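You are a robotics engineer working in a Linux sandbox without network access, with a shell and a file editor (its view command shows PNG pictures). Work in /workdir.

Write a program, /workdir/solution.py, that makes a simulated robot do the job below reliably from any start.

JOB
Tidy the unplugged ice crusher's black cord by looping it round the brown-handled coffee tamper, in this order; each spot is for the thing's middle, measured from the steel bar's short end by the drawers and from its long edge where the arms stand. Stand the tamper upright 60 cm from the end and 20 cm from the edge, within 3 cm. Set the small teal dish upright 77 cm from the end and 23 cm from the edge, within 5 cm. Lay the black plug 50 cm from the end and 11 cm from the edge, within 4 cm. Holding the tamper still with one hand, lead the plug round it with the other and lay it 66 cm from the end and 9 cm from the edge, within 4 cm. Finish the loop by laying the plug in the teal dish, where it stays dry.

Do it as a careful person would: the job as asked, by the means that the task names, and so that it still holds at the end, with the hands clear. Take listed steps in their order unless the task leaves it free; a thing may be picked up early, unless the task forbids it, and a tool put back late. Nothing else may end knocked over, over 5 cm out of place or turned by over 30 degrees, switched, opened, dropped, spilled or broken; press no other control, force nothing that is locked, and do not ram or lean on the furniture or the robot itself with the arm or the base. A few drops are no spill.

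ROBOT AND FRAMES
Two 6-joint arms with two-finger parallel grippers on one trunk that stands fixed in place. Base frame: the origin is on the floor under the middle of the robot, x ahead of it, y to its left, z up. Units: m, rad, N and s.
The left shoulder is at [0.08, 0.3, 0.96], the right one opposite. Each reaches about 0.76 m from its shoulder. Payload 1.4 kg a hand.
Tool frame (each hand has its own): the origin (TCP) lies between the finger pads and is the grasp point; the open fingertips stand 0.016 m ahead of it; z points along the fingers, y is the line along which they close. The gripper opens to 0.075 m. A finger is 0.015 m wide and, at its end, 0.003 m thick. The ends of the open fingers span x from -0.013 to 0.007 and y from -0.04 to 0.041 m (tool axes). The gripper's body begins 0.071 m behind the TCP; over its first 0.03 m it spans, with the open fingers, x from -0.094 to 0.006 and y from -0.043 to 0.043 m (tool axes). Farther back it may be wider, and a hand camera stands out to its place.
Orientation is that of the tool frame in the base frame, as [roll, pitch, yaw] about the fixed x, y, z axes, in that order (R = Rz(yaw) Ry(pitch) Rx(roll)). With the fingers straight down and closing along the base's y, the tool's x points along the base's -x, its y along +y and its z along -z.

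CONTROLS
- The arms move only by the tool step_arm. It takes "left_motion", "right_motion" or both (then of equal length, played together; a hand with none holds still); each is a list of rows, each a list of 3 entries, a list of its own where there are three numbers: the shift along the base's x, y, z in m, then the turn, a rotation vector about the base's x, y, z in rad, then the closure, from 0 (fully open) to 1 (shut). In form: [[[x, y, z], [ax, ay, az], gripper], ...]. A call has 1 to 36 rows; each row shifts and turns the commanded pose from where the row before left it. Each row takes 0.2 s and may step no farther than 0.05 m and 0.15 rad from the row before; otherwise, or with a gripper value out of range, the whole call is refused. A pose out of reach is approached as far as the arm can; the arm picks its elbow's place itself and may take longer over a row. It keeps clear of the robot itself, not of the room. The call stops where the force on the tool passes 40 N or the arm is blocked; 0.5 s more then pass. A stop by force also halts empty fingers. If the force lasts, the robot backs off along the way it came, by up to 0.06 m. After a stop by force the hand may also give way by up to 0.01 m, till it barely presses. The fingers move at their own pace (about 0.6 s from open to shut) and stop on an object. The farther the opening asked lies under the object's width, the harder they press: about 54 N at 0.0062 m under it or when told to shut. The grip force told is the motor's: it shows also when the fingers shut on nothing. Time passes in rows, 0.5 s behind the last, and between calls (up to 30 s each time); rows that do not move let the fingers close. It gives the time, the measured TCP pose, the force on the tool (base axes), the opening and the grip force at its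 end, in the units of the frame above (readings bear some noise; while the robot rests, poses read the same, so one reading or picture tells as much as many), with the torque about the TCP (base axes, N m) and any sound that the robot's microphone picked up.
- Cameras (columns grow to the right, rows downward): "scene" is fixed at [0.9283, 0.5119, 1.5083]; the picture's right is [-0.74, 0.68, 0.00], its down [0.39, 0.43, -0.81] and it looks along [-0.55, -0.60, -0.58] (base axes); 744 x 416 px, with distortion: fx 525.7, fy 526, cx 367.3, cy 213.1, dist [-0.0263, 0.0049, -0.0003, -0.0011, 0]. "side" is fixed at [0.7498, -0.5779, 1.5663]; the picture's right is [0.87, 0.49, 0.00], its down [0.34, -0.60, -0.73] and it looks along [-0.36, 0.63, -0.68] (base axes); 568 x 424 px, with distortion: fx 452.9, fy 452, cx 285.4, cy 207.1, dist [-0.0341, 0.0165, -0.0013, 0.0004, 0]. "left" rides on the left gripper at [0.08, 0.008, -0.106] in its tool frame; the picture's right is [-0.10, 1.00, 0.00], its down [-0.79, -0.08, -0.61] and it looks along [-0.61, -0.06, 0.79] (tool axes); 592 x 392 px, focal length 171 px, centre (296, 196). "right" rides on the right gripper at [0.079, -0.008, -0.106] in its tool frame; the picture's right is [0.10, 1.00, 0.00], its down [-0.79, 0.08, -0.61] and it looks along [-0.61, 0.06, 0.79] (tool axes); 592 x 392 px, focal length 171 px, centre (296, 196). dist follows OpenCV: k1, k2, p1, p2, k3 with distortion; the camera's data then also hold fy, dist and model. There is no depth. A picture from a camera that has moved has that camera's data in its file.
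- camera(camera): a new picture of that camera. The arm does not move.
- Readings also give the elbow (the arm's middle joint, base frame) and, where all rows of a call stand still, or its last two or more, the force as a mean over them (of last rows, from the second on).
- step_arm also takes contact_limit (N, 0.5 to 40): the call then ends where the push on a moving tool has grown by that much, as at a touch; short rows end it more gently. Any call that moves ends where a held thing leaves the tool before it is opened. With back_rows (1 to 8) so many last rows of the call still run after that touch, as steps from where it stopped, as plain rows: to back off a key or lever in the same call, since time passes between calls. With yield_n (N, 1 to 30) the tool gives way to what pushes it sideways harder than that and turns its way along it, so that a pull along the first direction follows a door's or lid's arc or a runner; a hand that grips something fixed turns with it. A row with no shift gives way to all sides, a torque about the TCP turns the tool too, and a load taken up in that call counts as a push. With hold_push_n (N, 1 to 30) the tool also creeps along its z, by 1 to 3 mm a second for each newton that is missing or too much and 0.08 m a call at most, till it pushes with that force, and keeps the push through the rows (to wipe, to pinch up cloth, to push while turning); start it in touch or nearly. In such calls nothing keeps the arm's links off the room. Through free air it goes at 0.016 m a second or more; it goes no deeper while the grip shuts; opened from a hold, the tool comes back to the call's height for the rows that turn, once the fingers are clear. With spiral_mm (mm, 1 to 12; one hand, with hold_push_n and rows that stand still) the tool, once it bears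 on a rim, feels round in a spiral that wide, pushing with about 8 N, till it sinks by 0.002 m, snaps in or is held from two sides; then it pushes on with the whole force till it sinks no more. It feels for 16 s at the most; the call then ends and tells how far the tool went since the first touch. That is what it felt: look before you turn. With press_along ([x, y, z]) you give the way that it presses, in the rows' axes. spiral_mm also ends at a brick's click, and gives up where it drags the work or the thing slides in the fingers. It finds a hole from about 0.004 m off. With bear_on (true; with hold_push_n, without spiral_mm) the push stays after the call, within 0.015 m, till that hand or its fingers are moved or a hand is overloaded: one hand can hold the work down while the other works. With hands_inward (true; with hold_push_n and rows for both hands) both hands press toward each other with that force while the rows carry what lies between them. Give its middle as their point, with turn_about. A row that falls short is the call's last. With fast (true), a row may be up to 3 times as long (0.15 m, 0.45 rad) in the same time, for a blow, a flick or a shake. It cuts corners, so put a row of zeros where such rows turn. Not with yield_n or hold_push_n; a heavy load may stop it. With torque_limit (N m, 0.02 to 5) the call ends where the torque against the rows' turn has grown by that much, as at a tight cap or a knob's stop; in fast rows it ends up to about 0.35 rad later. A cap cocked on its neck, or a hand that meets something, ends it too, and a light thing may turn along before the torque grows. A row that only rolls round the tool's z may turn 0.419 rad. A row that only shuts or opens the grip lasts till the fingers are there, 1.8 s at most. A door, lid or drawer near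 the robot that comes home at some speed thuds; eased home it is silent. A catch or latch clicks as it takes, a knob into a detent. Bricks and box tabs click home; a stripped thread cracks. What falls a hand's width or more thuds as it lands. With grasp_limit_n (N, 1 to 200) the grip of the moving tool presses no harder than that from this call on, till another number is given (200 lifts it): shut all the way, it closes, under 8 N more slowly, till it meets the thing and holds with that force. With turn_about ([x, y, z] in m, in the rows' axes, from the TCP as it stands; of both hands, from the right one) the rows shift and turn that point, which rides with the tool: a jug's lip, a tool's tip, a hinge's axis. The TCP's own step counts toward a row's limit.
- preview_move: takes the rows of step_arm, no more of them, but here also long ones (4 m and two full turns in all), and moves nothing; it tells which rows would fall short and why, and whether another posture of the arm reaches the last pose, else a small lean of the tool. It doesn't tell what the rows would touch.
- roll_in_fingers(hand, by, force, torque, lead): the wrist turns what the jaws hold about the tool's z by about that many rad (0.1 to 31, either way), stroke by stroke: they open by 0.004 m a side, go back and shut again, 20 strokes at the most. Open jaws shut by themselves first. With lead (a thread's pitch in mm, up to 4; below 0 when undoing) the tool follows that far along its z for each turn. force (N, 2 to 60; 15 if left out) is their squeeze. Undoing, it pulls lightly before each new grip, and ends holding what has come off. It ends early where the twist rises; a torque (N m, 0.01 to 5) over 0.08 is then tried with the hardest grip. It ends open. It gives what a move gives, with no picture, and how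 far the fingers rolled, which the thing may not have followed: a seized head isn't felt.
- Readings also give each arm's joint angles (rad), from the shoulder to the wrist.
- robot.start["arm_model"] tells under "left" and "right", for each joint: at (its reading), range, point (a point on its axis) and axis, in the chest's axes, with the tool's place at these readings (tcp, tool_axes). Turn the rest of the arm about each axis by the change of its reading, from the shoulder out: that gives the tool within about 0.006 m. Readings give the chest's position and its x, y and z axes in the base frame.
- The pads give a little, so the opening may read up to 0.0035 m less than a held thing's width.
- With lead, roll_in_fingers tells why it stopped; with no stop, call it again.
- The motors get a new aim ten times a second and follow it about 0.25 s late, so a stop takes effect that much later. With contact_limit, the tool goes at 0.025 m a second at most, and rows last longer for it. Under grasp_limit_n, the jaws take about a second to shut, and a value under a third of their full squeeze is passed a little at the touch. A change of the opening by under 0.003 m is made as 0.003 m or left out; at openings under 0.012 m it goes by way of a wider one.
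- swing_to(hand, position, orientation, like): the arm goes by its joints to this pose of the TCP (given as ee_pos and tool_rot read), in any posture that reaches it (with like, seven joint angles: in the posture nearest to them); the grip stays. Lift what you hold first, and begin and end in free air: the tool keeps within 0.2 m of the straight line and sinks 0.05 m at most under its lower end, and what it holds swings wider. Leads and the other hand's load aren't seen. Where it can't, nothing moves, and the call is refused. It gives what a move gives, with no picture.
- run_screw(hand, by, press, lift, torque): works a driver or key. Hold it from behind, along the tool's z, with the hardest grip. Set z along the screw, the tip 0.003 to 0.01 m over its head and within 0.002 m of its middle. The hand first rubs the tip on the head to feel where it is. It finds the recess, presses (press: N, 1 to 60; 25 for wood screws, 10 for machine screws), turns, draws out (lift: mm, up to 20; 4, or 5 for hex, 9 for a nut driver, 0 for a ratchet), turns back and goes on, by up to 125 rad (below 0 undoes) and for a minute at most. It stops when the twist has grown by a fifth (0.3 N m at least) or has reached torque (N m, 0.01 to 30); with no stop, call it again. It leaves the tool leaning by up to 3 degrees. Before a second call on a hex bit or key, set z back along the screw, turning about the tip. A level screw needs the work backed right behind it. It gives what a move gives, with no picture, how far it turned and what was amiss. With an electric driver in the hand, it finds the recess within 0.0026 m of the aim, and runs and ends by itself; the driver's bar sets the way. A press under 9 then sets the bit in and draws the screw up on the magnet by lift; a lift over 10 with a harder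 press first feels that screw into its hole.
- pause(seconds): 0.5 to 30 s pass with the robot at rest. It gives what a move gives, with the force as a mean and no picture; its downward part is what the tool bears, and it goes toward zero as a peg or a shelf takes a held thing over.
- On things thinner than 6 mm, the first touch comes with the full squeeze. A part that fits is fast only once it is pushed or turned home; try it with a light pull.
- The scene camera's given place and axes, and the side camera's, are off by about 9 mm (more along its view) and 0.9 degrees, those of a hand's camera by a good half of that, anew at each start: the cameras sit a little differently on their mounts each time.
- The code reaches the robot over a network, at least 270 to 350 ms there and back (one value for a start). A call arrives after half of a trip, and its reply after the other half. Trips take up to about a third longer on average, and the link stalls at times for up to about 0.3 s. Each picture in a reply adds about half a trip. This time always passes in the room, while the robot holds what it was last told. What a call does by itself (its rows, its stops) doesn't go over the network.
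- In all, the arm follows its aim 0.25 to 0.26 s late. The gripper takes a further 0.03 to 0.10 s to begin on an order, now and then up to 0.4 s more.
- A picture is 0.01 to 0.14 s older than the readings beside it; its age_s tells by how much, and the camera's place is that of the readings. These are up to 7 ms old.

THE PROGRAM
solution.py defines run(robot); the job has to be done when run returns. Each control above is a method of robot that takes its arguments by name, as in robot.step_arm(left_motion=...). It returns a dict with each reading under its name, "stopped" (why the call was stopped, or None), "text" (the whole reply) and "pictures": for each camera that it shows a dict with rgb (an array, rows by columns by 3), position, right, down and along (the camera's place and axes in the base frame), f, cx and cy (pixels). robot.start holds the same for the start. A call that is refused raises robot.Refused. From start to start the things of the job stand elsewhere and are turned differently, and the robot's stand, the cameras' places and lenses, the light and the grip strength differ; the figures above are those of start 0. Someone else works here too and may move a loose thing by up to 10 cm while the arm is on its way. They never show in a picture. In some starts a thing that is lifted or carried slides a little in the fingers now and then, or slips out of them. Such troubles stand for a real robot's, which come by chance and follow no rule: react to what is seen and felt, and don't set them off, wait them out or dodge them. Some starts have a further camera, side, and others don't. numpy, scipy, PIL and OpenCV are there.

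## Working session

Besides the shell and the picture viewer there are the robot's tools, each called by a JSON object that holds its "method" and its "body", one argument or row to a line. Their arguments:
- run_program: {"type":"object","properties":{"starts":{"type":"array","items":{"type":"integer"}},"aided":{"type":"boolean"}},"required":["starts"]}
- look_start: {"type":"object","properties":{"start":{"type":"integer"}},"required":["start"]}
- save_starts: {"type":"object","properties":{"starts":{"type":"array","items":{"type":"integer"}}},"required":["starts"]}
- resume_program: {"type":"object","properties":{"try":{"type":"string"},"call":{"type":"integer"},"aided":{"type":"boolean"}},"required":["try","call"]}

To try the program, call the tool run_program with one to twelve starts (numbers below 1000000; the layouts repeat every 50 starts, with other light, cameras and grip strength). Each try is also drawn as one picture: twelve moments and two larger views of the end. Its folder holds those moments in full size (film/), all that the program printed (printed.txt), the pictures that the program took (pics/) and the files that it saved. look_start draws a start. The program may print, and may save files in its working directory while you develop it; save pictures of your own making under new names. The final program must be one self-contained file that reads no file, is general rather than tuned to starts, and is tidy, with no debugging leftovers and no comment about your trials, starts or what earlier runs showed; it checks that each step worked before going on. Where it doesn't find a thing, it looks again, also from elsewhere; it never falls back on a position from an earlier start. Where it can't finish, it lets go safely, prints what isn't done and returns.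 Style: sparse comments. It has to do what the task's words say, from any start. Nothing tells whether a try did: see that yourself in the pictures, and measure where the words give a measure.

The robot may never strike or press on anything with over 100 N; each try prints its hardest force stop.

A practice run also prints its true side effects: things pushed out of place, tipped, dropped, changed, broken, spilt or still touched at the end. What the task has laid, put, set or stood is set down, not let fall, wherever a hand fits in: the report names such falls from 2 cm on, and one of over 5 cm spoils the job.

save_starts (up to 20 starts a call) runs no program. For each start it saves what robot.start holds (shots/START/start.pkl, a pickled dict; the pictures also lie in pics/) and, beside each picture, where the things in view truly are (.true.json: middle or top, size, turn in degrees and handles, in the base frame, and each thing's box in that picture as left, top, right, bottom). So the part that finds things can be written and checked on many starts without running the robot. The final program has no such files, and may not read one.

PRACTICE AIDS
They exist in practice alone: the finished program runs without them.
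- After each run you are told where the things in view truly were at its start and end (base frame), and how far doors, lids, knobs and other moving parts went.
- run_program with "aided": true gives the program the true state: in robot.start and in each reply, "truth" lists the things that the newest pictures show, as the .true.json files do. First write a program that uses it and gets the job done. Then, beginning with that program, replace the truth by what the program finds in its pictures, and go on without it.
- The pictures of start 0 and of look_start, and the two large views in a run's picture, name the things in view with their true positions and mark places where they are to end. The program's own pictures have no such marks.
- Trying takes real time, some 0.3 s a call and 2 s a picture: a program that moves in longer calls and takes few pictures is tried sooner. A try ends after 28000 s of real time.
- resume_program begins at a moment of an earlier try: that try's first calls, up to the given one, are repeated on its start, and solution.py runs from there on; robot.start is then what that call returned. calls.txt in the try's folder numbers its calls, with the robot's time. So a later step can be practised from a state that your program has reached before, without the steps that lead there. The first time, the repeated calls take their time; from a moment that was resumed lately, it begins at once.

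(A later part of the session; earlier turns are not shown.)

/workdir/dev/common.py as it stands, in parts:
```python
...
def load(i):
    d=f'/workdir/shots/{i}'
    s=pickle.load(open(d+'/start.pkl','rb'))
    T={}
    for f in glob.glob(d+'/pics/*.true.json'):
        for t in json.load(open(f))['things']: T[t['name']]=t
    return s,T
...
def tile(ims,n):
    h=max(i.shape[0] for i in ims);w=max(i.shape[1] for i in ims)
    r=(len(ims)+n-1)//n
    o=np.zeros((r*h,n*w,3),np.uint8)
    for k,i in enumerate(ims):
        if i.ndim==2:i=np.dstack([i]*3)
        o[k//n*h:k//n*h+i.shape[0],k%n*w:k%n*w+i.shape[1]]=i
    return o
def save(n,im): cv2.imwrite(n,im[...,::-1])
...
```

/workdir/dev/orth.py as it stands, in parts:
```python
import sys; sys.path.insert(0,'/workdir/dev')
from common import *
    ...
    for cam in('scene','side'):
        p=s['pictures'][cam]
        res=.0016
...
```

View /workdir/view/m.png

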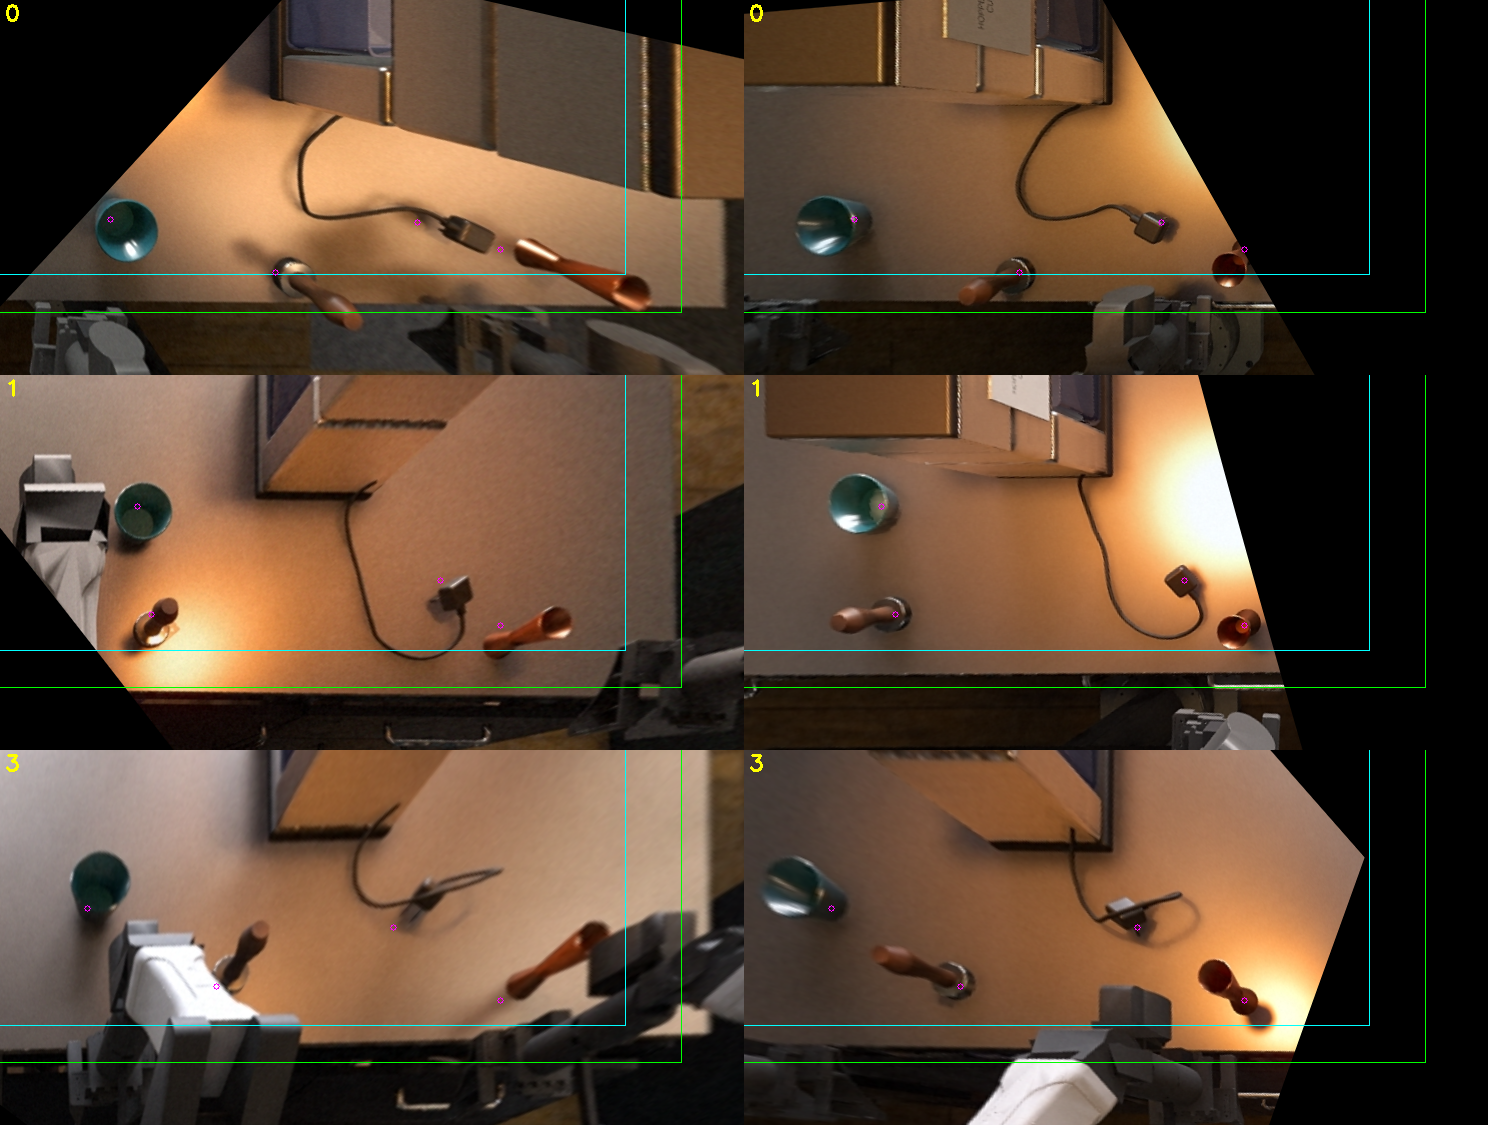

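View /workdir/runs/002_start1/pics/000_scene.png

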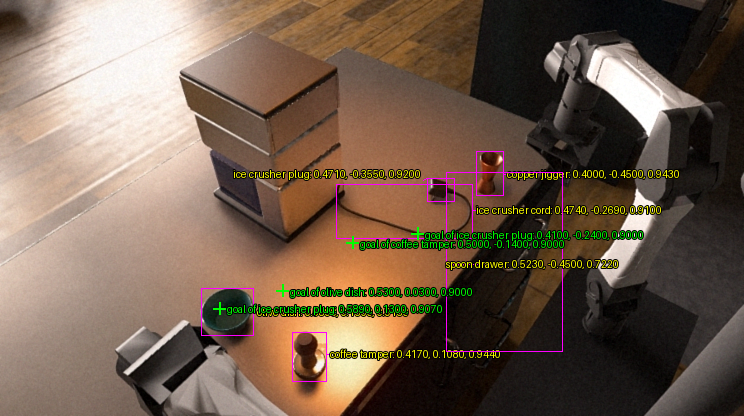

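```bash
cd /workdir; cat > dev/mont2.py <<'E'
import sys; sys.path.insert(0,'/workdir/dev')
from common import *
ims=[]
for i in map(int,sys.argv[2:]):
    s,T=load(i)
    p=s['pictures'][sys.argv[1]]
    im=cv2.resize(p['rgb'],None,fx=.5,fy=.5,interpolation=cv2.INTER_AREA)
    cv2.putText(im,str(i),(5,20),0,.6,(255,255,0),2)
    ims.append(im)
save('/workdir/view/m.png',tile(ims,4))
E
python3 dev/mont2.py scene $(seq 6 29)
```

```text
(no output)
```

View /workdir/view/m.png

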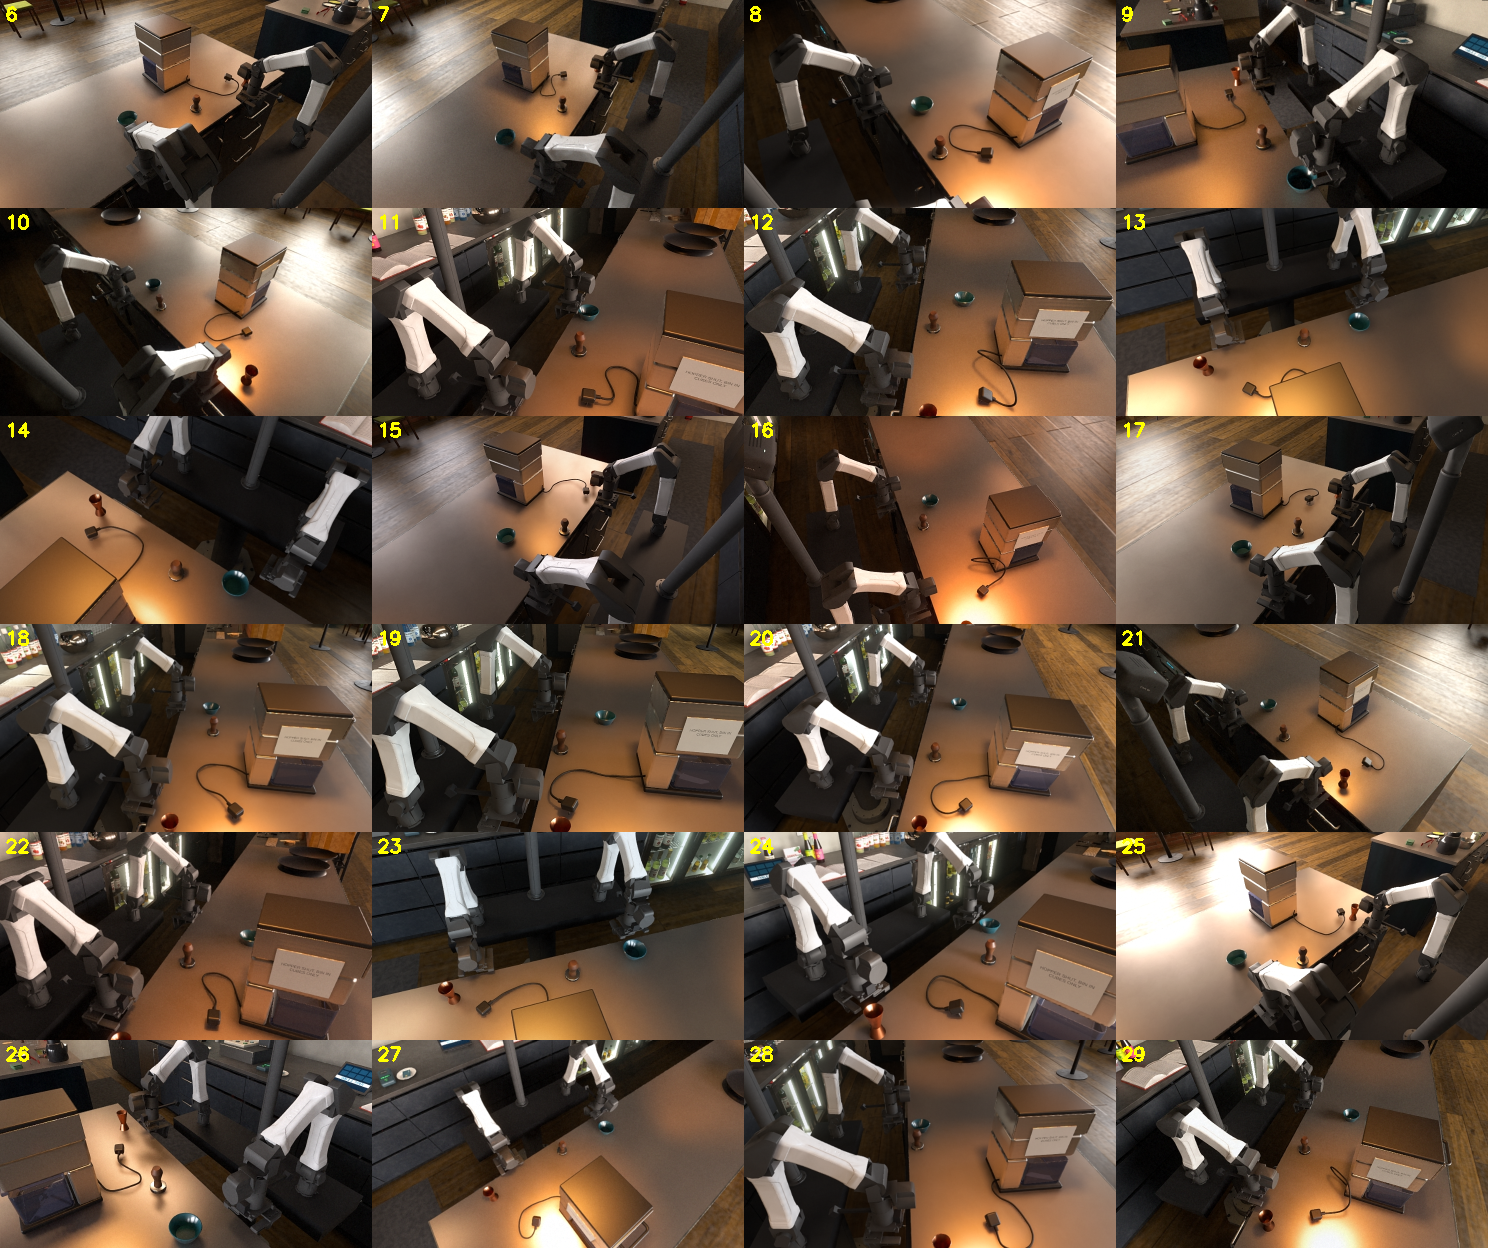

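```bash
cd /workdir; cat > dev/lib0.py <<'E'
import numpy as np, pickle, cv2
from scipy.spatial.transform import Rotation as Rot, Slerp

def rv(v): return Rot.from_rotvec(v).as_matrix()
def tool(az, tilt, roll=0.0):
    d=np.radians
    return rv([0,0,d(az)])@rv([0,-d(tilt),0])@np.diag([-1.,1,-1])@rv([0,0,d(roll)])

class Kin:
    def __init__(s, m, chest):
        idx=[i for i,a in enumerate(m['axis']) if np.linalg.norm(a)>.5]
        s.idx=idx
        s.at=np.array(m['at'])[idx]; s.rng=np.array(m['range'])[idx]
        s.pt=np.array(m['point'])[idx]+chest; ax=np.array(m['axis'])[idx]; s.ax=ax/np.linalg.norm(ax,axis=1)[:,None]
        s.tcp=np.array(m['tcp'])+chest; s.R=Rot.from_matrix(np.array(m['tool_axes']).T).as_matrix()
    def fk(s,q):
        R=np.eye(3);t=np.zeros(3);pts=[];axs=[]
        for p,a,d in zip(s.pt,s.ax,q-s.at):
            pts.append(R@p+t);axs.append(R@a)
            r=rv(a*d); t=t+R@(p-r@p); R=R@r
        return R@s.tcp+t,R@s.R,np.array(pts),np.array(axs)
    def ik(s,p,R,q,it=40):
        q=np.array(q,float)
        for _ in range(it):
            c,Rc,pts,axs=s.fk(q)
            e=np.r_[p-c,.2*Rot.from_matrix(R@Rc.T).as_rotvec()]
            if np.linalg.norm(e)<1e-4: break
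            J=np.vstack([np.cross(axs,c-pts).T,.2*axs.T])
            dq=J.T@np.linalg.solve(J@J.T+1e-5*np.eye(6),e)
            q=np.clip(q+dq/max(1,np.abs(dq).max()/.4),s.rng[:,0],s.rng[:,1])
        return q,np.linalg.norm(e)

class Bot:
    def __init__(s,robot):
        s.r=robot; s.last=robot.start; s.log=[]
        s.cmd={h:s.pose(h) for h in('left','right')}
        s.grip={h:0. for h in s.cmd}
        s.kin={h:Kin(robot.start['arm_model'][h],np.array(robot.start['chest position'])) for h in s.cmd} if 'arm_model' in robot.start else None
        s.rec('start',robot.start)
    def rec(s,tag,r):
        s.log.append((tag,{h:(c[0].copy(),c[1].copy()) for h,c in s.cmd.items()},r))
    def pose(s,h):
        return np.array(s.last[h+'_ee_pos']),Rot.from_euler('xyz',s.last[h+'_tool_rot']).as_matrix()
    def rows(s,h,way,step,turn):
        p,R=s.cmd[h];out=[];g=s.grip[h]
        for w in way:
            p1=np.array(w[0],float) if w[0] is not None else p; R1=w[1] if w[1] is not None else R
            if len(w)>2: g=w[2]
            v=Rot.from_matrix(R1@R.T).as_rotvec()
            n=int(max(1,np.ceil(np.linalg.norm(p1-p)/step),np.ceil(np.linalg.norm(v)/turn)))
            out+=[[((p1-p)/n).tolist(),(v/n).tolist(),g]]*n
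            p,R=p1,R1
        s.cmd[h]=(p,R);s.grip[h]=g
        return out
    def go(s,step=.03,turn=.12,tag='go',hold=0,kw={},**ways):
        rows={h:s.rows(h,w,step,turn) for h,w in ways.items()}
        n=max(map(len,rows.values()))+hold
        for h in rows: rows[h]+=[[[0,0,0],[0,0,0],s.grip[h]]]*(n-len(rows[h]))
        for i in range(0,n,36):
            s.last=s.r.step_arm(**{h+'_motion':r[i:i+36] for h,r in rows.items()},**kw)
            if s.last['stopped']: print('STOPPED',s.last['stopped']);break
        s.rec(tag,s.last)
        for h in ways:
            p,R=s.pose(h)
            print(tag,h,'cmd',s.cmd[h][0].round(3),'err',((p-s.cmd[h][0])*1000).round(1),np.degrees(Rot.from_matrix(R@s.cmd[h][1].T).as_rotvec()).round(1),'F',s.last[h+'_force'],'w',s.last[h+'_gripper_width'],s.last[h+'_grip_force'],'t',s.last['clock'],list(s.last['pictures']))
        return s.last
    def cam(s,c,tag='cam'):
        r=s.r.camera(camera=c); s.rec(tag,r); return r
    def dump(s):
        pickle.dump(s.log,open('log.pkl','wb'))
E
cat > dev/e1.py <<'E'
def run(robot):
    b=Bot(robot)
    up={h:[(b.cmd[h][0]*[1,1,0]+[-.03,0,1.08],None)] for h in('left','right')}
    r=b.go(**up); print(r['text'])
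    r=b.cam('left'); print(r['text'], list(r))
    b.go(left=[([.40,.2,1.15],tool(-25,30))],right=[([.40,-.3,1.15],tool(0,30))])
    b.cam('left');b.cam('right');b.cam('scene');b.cam('side')
    b.go(left=[([.45,.15,1.05],tool(-25,45))],right=[([.40,-.45,1.15],tool(-25,20))])
    b.cam('left');b.cam('right')
    b.go(right=[([.45,-.3,1.08],tool(0,40))])
    b.go(right=[([.53,-.27,1.0],tool(0,40))])
    b.cam('right');b.cam('scene');b.cam('side')
    print(robot.preview_move(left_motion=[[[.1,-.3,0],[0,0,0],0],[[.2,0,0],[0,0,0],0]])['text'])
    b.dump()
E
cat dev/lib0.py dev/e1.py > solution.py
```

```text
(no output)
```

{"method": "run_program", "body": {
  "starts": [0],
  "aided": true
}}

```text
start 0: the program ran to its end; ended at 15 s after 16 calls; force stops 0; side effects: none; picture: runs/005_start0/film.png
truly, at the start (base frame, m): coffee tamper middle [0.514, -0.041, 0.944], turned 91.0 degrees; steel bar top top [0.83, 0.45, 0.9], turned -90.0 degrees; olive dish middle [0.598, 0.223, 0.918], turned -88.0 degrees; ice crusher plug middle [0.594, -0.268, 0.921], turned 154.0 degrees; copper jigger middle [0.55, -0.4, 0.943], turned 90.0 degrees; ice crusher cord middle [0.671, -0.119, 0.913]; spoon drawer middle [0.673, -0.4, 0.722], slid to 0.0 (shut 0.0, open 0.46); ice maker flap middle [0.441, 0.665, 0.671], turned to -0.0 degrees (shut 0.0, open 95.0); juice cupboard door middle [0.46, 0.139, 0.474], turned to 0.0 degrees (shut 0.0, open 105.0)
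truly, at the end (base frame, m): coffee tamper middle [0.514, -0.041, 0.944], turned 91.0 degrees; steel bar top top [0.83, 0.45, 0.9], turned -90.0 degrees; olive dish middle [0.598, 0.223, 0.918], turned -88.0 degrees; ice crusher plug middle [0.594, -0.268, 0.921], turned 154.0 degrees; copper jigger middle [0.55, -0.4, 0.943], turned 90.0 degrees; ice crusher cord middle [0.671, -0.119, 0.913]; teaspoon middle [0.542, -0.275, 0.692], turned -78.0 degrees; spoon drawer middle [0.673, -0.4, 0.722], slid to 0.0 (shut 0.0, open 0.46); lid middle [0.562, 0.121, 0.711], turned -93.0 degrees; fork middle [0.554, -0.513, 0.696], turned -108.0 degrees; ice crusher middle [0.895, -0.1, 1.06], turned 90.0 degrees; juice carton middle [0.562, 0.121, 0.596], turned -93.0 degrees; juice carton middle [0.565, 0.238, 0.596], turned -92.0 degrees; crushed ice bin middle [0.939, -0.1, 0.973], turned 90.0 degrees
truly, parts that move: spoon drawer slides from 0 (shut) to 460 (open) mm: 0 at the start, 0 to 0 on the way, 0 at the end; ice maker flap turns from 0 (shut) to 95 (open) degrees: -0 at the start, -0 to -0 on the way, -0 at the end; juice cupboard door turns from 0 (shut) to 105 (open) degrees: 0 at the start, 0 to 0 on the way, 0 at the end
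go left cmd [0.368 0.302 1.08 ] err [  7.6   0.3 -64.6] [-0.1  0.8 -0. ] F [1.1, 0.5, -2.5] w 0.0751 0.1 t 1.7 []
go right cmd [ 0.369 -0.297  1.08 ] err [ 10.1   0.3 -64.3] [ 0.  -0.1  0.1] F [-1.1, -0.6, -4.1] w 0.0751 0.1 t 1.7 []
clock: 1.7
left_ee_pos: [0.3758, 0.3018, 1.0154]
left_tool_rot: [-3.136, -0.007, -3.141]
left_force: [1.1, 0.5, -2.5]
left_torque: [0.03, -0.04, -0.01]
left_gripper_width: 0.0751
left_grip_force: 0.1
left_joint angles: [-0.007, 0.365, 0.0, 1.251, 1.532, 1.566, -0.007]
left_elbow: [0.1741, 0.3009, 1.2072]
left hand out of reach, approached as far as the arm can: row 5 (row 5: joint 4 at its end (1 is at the shoulder); short by 0.005 m and 0.0 rad)
right_ee_pos: [0.3795, -0.2969, 1.0157]
right_tool_rot: [3.135, 0.012, -3.13]
right_force: [-1.1, -0.6, -4.1]
right_torque: [0.0, -0.1, 0.06]
right_gripper_width: 0.0751
right_grip_force: 0.1
right_joint angles: [0.007, 0.36, 0.0, 1.255, 1.515, 1.564, -0.005]
right_elbow: [0.1731, -0.2987, 1.2071]
left joints allow a turn about the tool's z of: [2.094, -2.094]
right joints allow a turn about the tool's z of: [0.0, 0.0]
chest position: [-0.0, 0.0001, 0.9599]
chest axes: [[1.0, 0.0, 0.0], [0.0, 1.0, 0.0], [0.0, 0.0, 1.0]]
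taken ['stopped', 'text', 'taken', 'truth', 'pictures']
go left cmd [0.4  0.2  1.15] err [  8.7   2.6 -62.3] [0.2 0.4 0.9] F [5.9, -0.8, 2.9] w 0.0751 0.1 t 4.3 []
go right cmd [ 0.4  -0.3   1.15] err [  8.1   0.1 -57.6] [0.1 0.5 0.2] F [3.0, 0.7, 2.9] w 0.0751 0.1 t 4.3 []
go left cmd [0.45 0.15 1.05] err [  8.7   0.  -54.2] [-0.3 -0.7 -0.3] F [0.4, 0.7, 2.1] w 0.0751 0.0 t 8.5 []
go right cmd [ 0.4  -0.45  1.15] err [ 14.4  -1.7 -53.1] [-0.6 -1.8  0.3] F [-7.6, 4.3, -7.7] w 0.0751 0.0 t 8.5 []
go right cmd [ 0.45 -0.3   1.08] err [  7.8   1.8 -59.1] [ 0.3  0.6 -0.2] F [1.5, -1.0, 0.5] w 0.0751 0.1 t 11.5 []
go right cmd [ 0.53 -0.27  1.  ] err [  4.4  -0.6 -55.1] [0.  0.1 0.2] F [-9.3, -0.5, -1.9] w 0.0751 0.1 t 13.2 []
left hand would fall short: row 1, 2 (row 1: the arm is stretched; short by 0.065 m and 0.0 rad; no clear posture reaches the last pose from here)
```

```bash
cd /workdir; ls runs/005_start0 runs/005_start0/pics runs/005_start0/film; cat runs/005_start0/calls.txt | cut -c1-200; cat > dev/pics.py <<'E'
import sys; sys.path.insert(0,'/workdir/dev')
from common import *
d=sys.argv[1]; sc=float(sys.argv[2]); n=int(sys.argv[3])
fs=sorted(glob.glob(f'/workdir/runs/{d}*/pics/*.png'))
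sel=sys.argv[4:]
ims=[]
for f in fs:
    b=os.path.basename(f)
    if sel and not any(s in b for s in sel): continue
    im=cv2.imread(f)[...,::-1].copy()
    if 'left' in b or 'right' in b: im=im[::-1,::-1].copy()
    im=cv2.resize(im,None,fx=sc,fy=sc,interpolation=cv2.INTER_AREA if sc<1 else cv2.INTER_CUBIC)
    cv2.putText(im,b[:-4],(5,20),0,.6,(255,255,0),2)
    ims.append(im)
save('/workdir/view/m.png',tile(ims,n))
E
python3 dev/pics.py 005 1.25 2 left right
```

```text
runs/005_start0:
calls.txt
film
film.png
log.pkl
pics
printed.txt
solution.py

runs/005_start0/film:
00_0s.png
01_0s.png
02_5s.png
03_5s.png
04_6s.png
05_6s.png
06_12s.png
07_12s.png
08_14s.png
09_14s.png
10_15s.png
11_15s.png

runs/005_start0/pics:
000_left.json
000_left.png
000_right.json
000_right.png
000_scene.json
000_scene.png
000_side.json
000_side.png
002_left.json
002_left.png
004_left.json
004_left.png
005_right.json
005_right.png
007_scene.json
007_scene.png
008_side.json
008_side.png
010_left.json
010_left.png
011_right.json
011_right.png
015_right.json
015_right.png
016_scene.json
016_scene.png
017_side.json
017_side.png
1 1.7 s step_arm
2 2.0 s camera
3 4.3 s step_arm
4 4.6 s camera
5 5.2 s camera
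6 5.7 s camera
7 6.2 s camera
8 8.5 s step_arm
9 8.8 s camera
10 9.3 s camera
11 11.5 s step_arm
12 13.2 s step_arm
13 13.5 s camera
14 14.0 s camera
15 14.5 s camera
16 15.0 s preview_move
```

View /workdir/view/m.png

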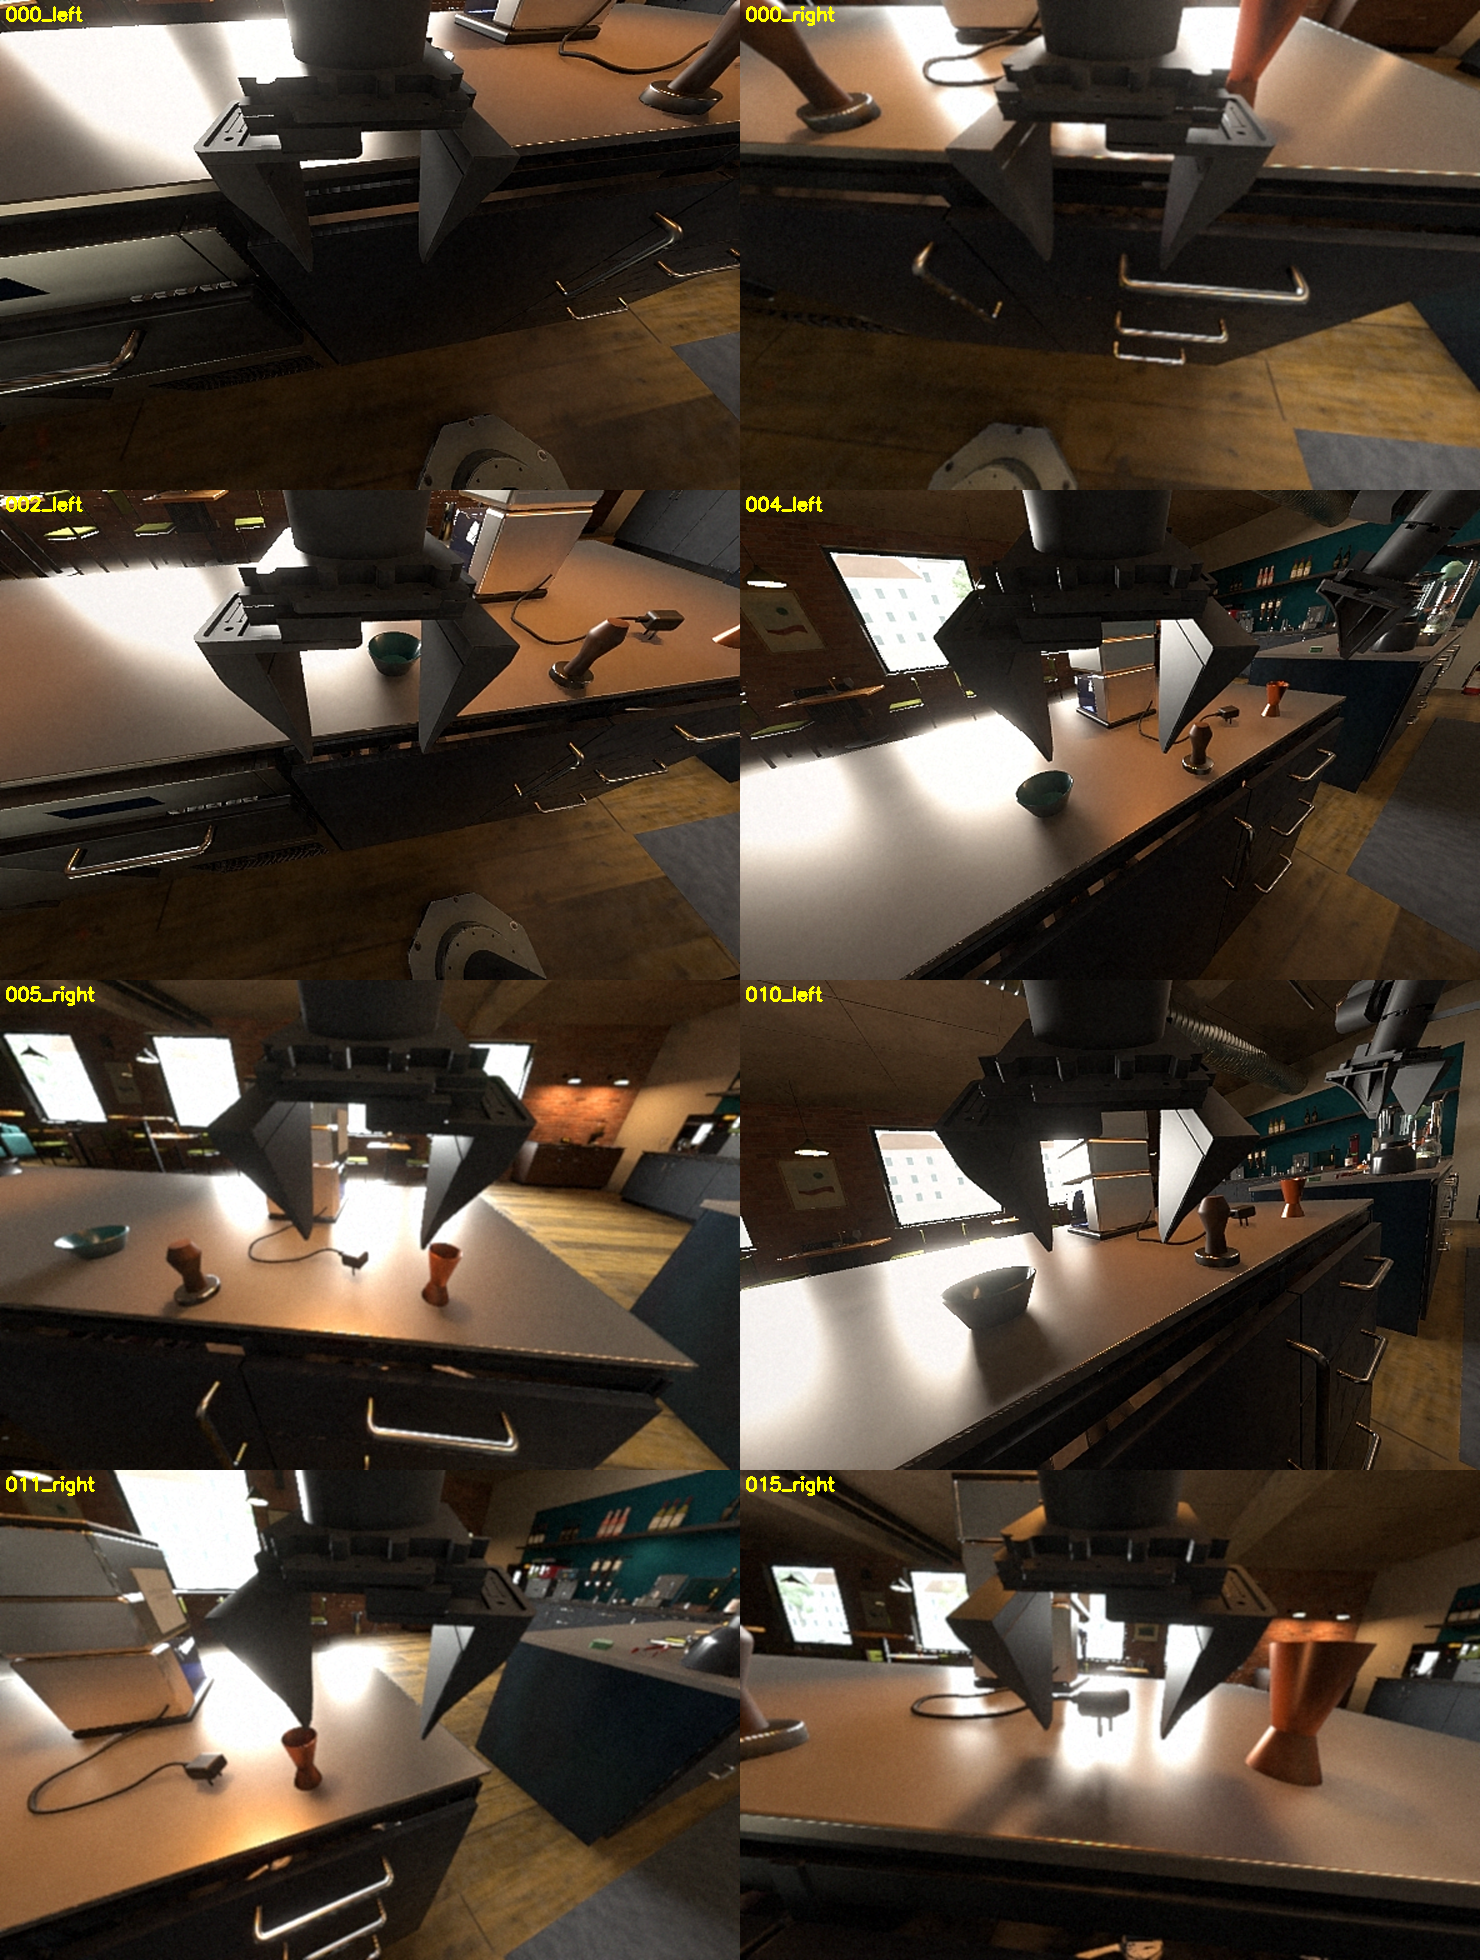

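```bash
cd /workdir; cat > dev/lib1.py <<'E'
import numpy as np, pickle, cv2
from scipy.spatial.transform import Rotation as Rot, Slerp
UP=np.array([0.,0,1])
def rv(v): return Rot.from_rotvec(v).as_matrix()
def tool(az, tilt, roll=0.0):
    a=np.radians(np.stack(np.broadcast_arrays(az,-np.asarray(tilt,float),-np.asarray(roll,float)),-1))
    return Rot.from_euler('ZYZ',a.reshape(-1,3)).as_matrix().reshape(a.shape[:-1]+(3,3))@np.diag([-1.,1,-1])
def unit(v): return v/np.linalg.norm(v,axis=-1,keepdims=True)
def wrap(a): return (a+np.pi)%(2*np.pi)-np.pi
class Kin:
    def __init__(s,m,chest):
        idx=[0,1,3,4,5,6]
        s.at=np.array(m['at'])[idx]; s.rng=np.array(m['range'])[idx]
        pt=np.array(m['point'])[idx]+chest; ax=unit(np.array(m['axis'])[idx])
        tcp=np.array(m['tcp'])+chest; R=Rot.from_matrix(np.array(m['tool_axes']).T).as_matrix()
        w=pt[5]+ax[5]*((pt[4]-pt[5])@ax[5])
        s.base=pt[0]; s.wt=(w-tcp)@R
        s.off=np.linalg.norm((pt[1]-pt[0])[:2]); s.h=pt[1][2]
        s.l=[np.linalg.norm(a-b) for a,b in((pt[1],pt[2]),(pt[2],pt[3]),(pt[3],w))]
        s.sign=np.array([np.sign(ax[0][2]),-1,-1,-1,np.sign(ax[4]@np.cross(R[:,2],ax[1])),np.sign(ax[5]@R[:,2])])
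        s.zero=s.angles(tcp,R)[0]
    def angles(s,p,R):
        w=p+R@s.wt; z=R[...,2]
        u=unit((w-s.base)*[1,1,0]); n=np.cross(UP,u)
        side=(z*n).sum(-1); d=unit(z-side[...,None]*n)
        wrist=w-s.l[2]*d
        sh=s.base*[1,1,0]+s.off*u+s.h*UP
        a,b=((wrist-sh)*u).sum(-1),(wrist-sh)[...,2]
        dist=np.hypot(a,b); l1,l2=s.l[:2]
        a1=np.arctan2(b,a)+np.arccos(np.clip((l1**2+dist**2-l2**2)/(2*l1*dist),-1,1))
        bend=-np.arccos(np.clip((dist**2-l1**2-l2**2)/(2*l1*l2),-1,1))
        a3=np.arctan2(d[...,2],(d*u).sum(-1))
        x0=np.cross(n,d)
        roll=np.arctan2(-(R[...,1]*x0).sum(-1),(R[...,0]*x0).sum(-1))
        q=np.stack([np.arctan2(u[...,1],u[...,0]),a1,bend,a3-a1-bend,np.arcsin(np.clip(side,-1,1)),roll],-1)
        elbow=sh+l1*(np.cos(a1)[...,None]*u+np.sin(a1)[...,None]*UP)
        return q,l1+l2-dist,elbow,wrist
    def solve(s,p,R):
        q,slack,elbow,wrist=s.angles(p,R)
        mid=s.rng.mean(1)
        q=mid+wrap(s.at+s.sign*(q-s.zero)-mid)
        room=np.minimum(q-s.rng[:,0],s.rng[:,1]-q).min(-1)
        return q,slack,room,elbow,wrist

class Bot:
    def __init__(s,robot):
        s.r=robot; s.last=robot.start; s.log=[]
        s.grip={h:0. for h in('left','right')}
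        s.kin={h:Kin(robot.start['arm_model'][h],np.array(robot.start['chest position'])) for h in s.grip}
        s.truth={}
        s.rec('start',robot.start)
    def rec(s,tag,r):
        for t in r.get('truth') or []: s.truth[t['name']]=t
        s.log.append((tag,r,s.last))
    def pose(s,h):
        return np.array(s.last[h+'_ee_pos']),Rot.from_euler('xyz',s.last[h+'_tool_rot']).as_matrix()
    def rows(s,h,way,step,turn):
        p,R=s.pose(h);out=[];g=s.grip[h]
        for w in way:
            p1=np.array(w[0],float) if w[0] is not None else p; R1=w[1] if w[1] is not None else R
            if len(w)>2: g=w[2]
            v=Rot.from_matrix(R1@R.T).as_rotvec()
            n=int(max(1,np.ceil(np.linalg.norm(p1-p)/step),np.ceil(np.linalg.norm(v)/turn)))
            out+=[[((p1-p)/n).tolist(),(v/n).tolist(),g]]*n
            p,R=p1,R1
        s.aim[h]=(p,R);s.grip[h]=g
        return out
    def go(s,step=.03,turn=.12,tag='go',hold=0,kw={},**ways):
        s.aim={}
        rows={h:s.rows(h,w,step,turn) for h,w in ways.items()}
        n=max(map(len,rows.values()))+hold
        for h in rows: rows[h]+=[[[0,0,0],[0,0,0],s.grip[h]]]*(n-len(rows[h]))
        for i in range(0,n,36):
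            s.last=s.r.step_arm(**{h+'_motion':r[i:i+36] for h,r in rows.items()},**kw)
            if s.last['stopped']: print('STOPPED',s.last['stopped']);break
        s.rec(tag,s.last)
        for l in s.last['text'].split('\n'):
            if ':' not in l or 'reach' in l or 'sound' in l or 'heard' in l: print('   ##',l)
        for h in ways:
            p,R=s.pose(h)
            print(tag,h,'aim',s.aim[h][0].round(3),'err',((p-s.aim[h][0])*1000).round(1),np.degrees(Rot.from_matrix(R@s.aim[h][1].T).as_rotvec()).round(1),'F',s.last[h+'_force'],'w',s.last[h+'_gripper_width'],s.last[h+'_grip_force'],'t',s.last['clock'])
        return s.last
    def cam(s,c,tag='cam'):
        r=s.r.camera(camera=c); s.rec(tag,r); return r
    def dump(s):
        pickle.dump(s.log,open('log.pkl','wb'))
E
cat > dev/t1.py <<'E'
import sys; sys.path.insert(0,'/workdir/dev')
from lib1 import *
L=pickle.load(open('/workdir/runs/005_start0/log.pkl','rb'))
st=L[0][2]
for h in('left','right'):
    k=Kin(st['arm_model'][h],np.array(st['chest position'])); print(k.l,k.wt,k.sign,k.zero)
    for tag,c,r in L:
        if h+'_ee_pos' in r:
            p=np.array(r[h+'_ee_pos']);R=Rot.from_euler('xyz',r[h+'_tool_rot']).as_matrix()
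            q,sl,room,el,wr=k.solve(p,R)
            print(h,(q-np.array(r[h+'_joint angles'])[[0,1,3,4,5,6]]).round(3),sl.round(3),(el-r[h+'_elbow']).round(3))
print(tool(20,30,40).round(3)); print((rv([0,0,np.radians(20)])@rv([0,-np.radians(30),0])@np.diag([-1.,1,-1])@rv([0,0,np.radians(40)])).round(3))
for tilt in (0,10,20,30,45,60):
    print(tilt,[ (round(r,2),[round(z,2) for z in np.arange(.9,1.4,.02) if (lambda s:s[1]>.005 and s[2]>.03)(k.solve(np.array([.06+r,-.3,z]),tool(0,tilt)))][-1:]) for r in np.arange(.2,.7,.05)])
E
python3 dev/t1.py | sed 's/np.float64//g'
```

```text
[(0.26399087105428476), (0.25222571240854885), (0.07398107646425807)] [-4.40312310e-02 -9.44071727e-05 -1.66313790e-01] [-1. -1. -1. -1.  1. -1.] [ 0.00539403  1.10688033 -1.38681729 -1.28378243 -0.00443668  0.00497834]
left [-0.001  0.     0.    -0.     0.     0.   ] 0.119 [ 0. -0. -0.]
left [-0.    -0.001  0.001  0.    -0.001  0.   ] 0.065 [-0.     0.    -0.001]
left [-0.    -0.001  0.001 -0.001  0.002  0.002] 0.071 [-0.001  0.001  0.   ]
left [ 0.     0.    -0.001  0.002  0.001  0.   ] 0.162 [ 0.    -0.001 -0.001]
left [ 0.     0.    -0.002  0.001  0.001  0.001] 0.162 [ 0.    -0.001 -0.001]
left [ 0.001  0.    -0.001  0.     0.001  0.001] 0.162 [ 0.    -0.001 -0.001]
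[(0.26403706179246883), (0.25225489093375375), (0.07402402788248498)] [-4.39969928e-02  4.87217151e-05 -1.66322349e-01] [ 1. -1. -1. -1. -1.  1.] [ 0.00540593  1.10432285 -1.38768979 -1.2767755   0.00664481 -0.00435939]
right [ 0.     0.001  0.     0.     0.    -0.   ] 0.119 [-0. -0. -0.]
right [-0.     0.001 -0.004  0.002  0.     0.   ] 0.065 [ 0. -0. -0.]
right [ 0.     0.001 -0.     0.001 -0.     0.   ] 0.076 [ 0.  0. -0.]
right [ 0.     0.003 -0.004  0.002 -0.001  0.001] 0.024 [ 0.001 -0.     0.   ]
right [ 0.    -0.001  0.001 -0.001 -0.002 -0.001] 0.139 [0. 0. 0.]
right [-0.     0.001 -0.003  0.003  0.     0.001] 0.127 [ 0. -0. -0.]
[[-0.843  0.261  0.47 ]
 [ 0.377  0.91   0.171]
 [-0.383  0.321 -0.866]]
[[-0.843  0.261  0.47 ]
 [ 0.377  0.91   0.171]
 [-0.383  0.321 -0.866]]
0 [((0.2), [(1.02)]), ((0.25), [(1.02)]), ((0.3), [(1.0)]), ((0.35), [(0.98)]), ((0.4), [(0.96)]), ((0.45), [(0.9)]), ((0.5), []), ((0.55), []), ((0.6), []), ((0.65), [])]
10 [((0.2), [(1.06)]), ((0.25), [(1.06)]), ((0.3), [(1.06)]), ((0.35), [(1.04)]), ((0.4), [(1.02)]), ((0.45), [(0.98)]), ((0.5), []), ((0.55), []), ((0.6), []), ((0.65), [])]
20 [((0.2), [(1.08)]), ((0.25), [(1.1)]), ((0.3), [(1.1)]), ((0.35), [(1.08)]), ((0.4), [(1.08)]), ((0.45), [(1.04)]), ((0.5), [(0.98)]), ((0.55), []), ((0.6), []), ((0.65), [])]
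30 [((0.2), [(1.12)]), ((0.25), [(1.14)]), ((0.3), [(1.14)]), ((0.35), [(1.14)]), ((0.4), [(1.12)]), ((0.45), [(1.1)]), ((0.5), [(1.04)]), ((0.55), [(0.96)]), ((0.6), []), ((0.65), [])]
45 [((0.2), [(1.2)]), ((0.25), [(1.22)]), ((0.3), [(1.22)]), ((0.35), [(1.22)]), ((0.4), [(1.2)]), ((0.45), [(1.16)]), ((0.5), [(1.12)]), ((0.55), [(1.08)]), ((0.6), [(1.0)]), ((0.65), [(0.9)])]
60 [((0.2), [(1.28)]), ((0.25), [(1.28)]), ((0.3), [(1.3)]), ((0.35), [(1.28)]), ((0.4), [(1.26)]), ((0.45), [(1.24)]), ((0.5), [(1.22)]), ((0.55), [(1.18)]), ((0.6), [(1.12)]), ((0.65), [(1.04)])]
```

```bash
cd /workdir; cat > dev/e2.py <<'E'
def run(robot):
    b=Bot(robot)
    def P(h,r,a,z,tilt,daz=0,roll=0):
        y=.3 if h=='left' else -.3
        p=np.array([.06+r*np.cos(np.radians(a)),y+r*np.sin(np.radians(a)),z]);R=tool(a+daz,tilt,roll)
        q,sl,room,_,_=b.kin[h].solve(p,R)
        if sl<.004 or room<.02: print('BAD',h,r,a,z,tilt,sl,room)
        return (p,R)
    b.go(**{h:[(b.pose(h)[0]*[1,1,0]+[0,0,max(.97,b.pose(h)[0][2])],None),P(h,.25,0,1.08,25)] for h in b.grip})
    V=[((.33,-20,1.13,33),(.33,0,1.13,33)),
       ((.36,-30,1.04,15),(.36,-20,1.04,15)),
       ((.42,-30,1.15,46),(.42,-35,1.15,46)),
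       ((.47,-15,1.04,33),(.45,-5,1.06,30)),
       ((.42,-15,1.05,25,0,80),(.42,0,1.05,25,0,80)),
       ((.40,-15,1.05,25,0,-60),(.40,0,1.05,25,0,-80)),
       ((.52,-35,1.04,45,-20,0),(.35,-10,1.08,25)),
       ((.35,0,1.08,25),(.50,20,1.04,40)),
       ((.33,-20,1.13,33),(.33,0,1.13,33)),
       ]
    for l,r in V:
        b.go(left=[P('left',*l)],right=[P('right',*r)])
        b.cam('left');b.cam('right')
    b.cam('scene');b.cam('side')
    b.dump()
E
cat dev/lib1.py dev/e2.py > solution.py
```

```text
(no output)
```

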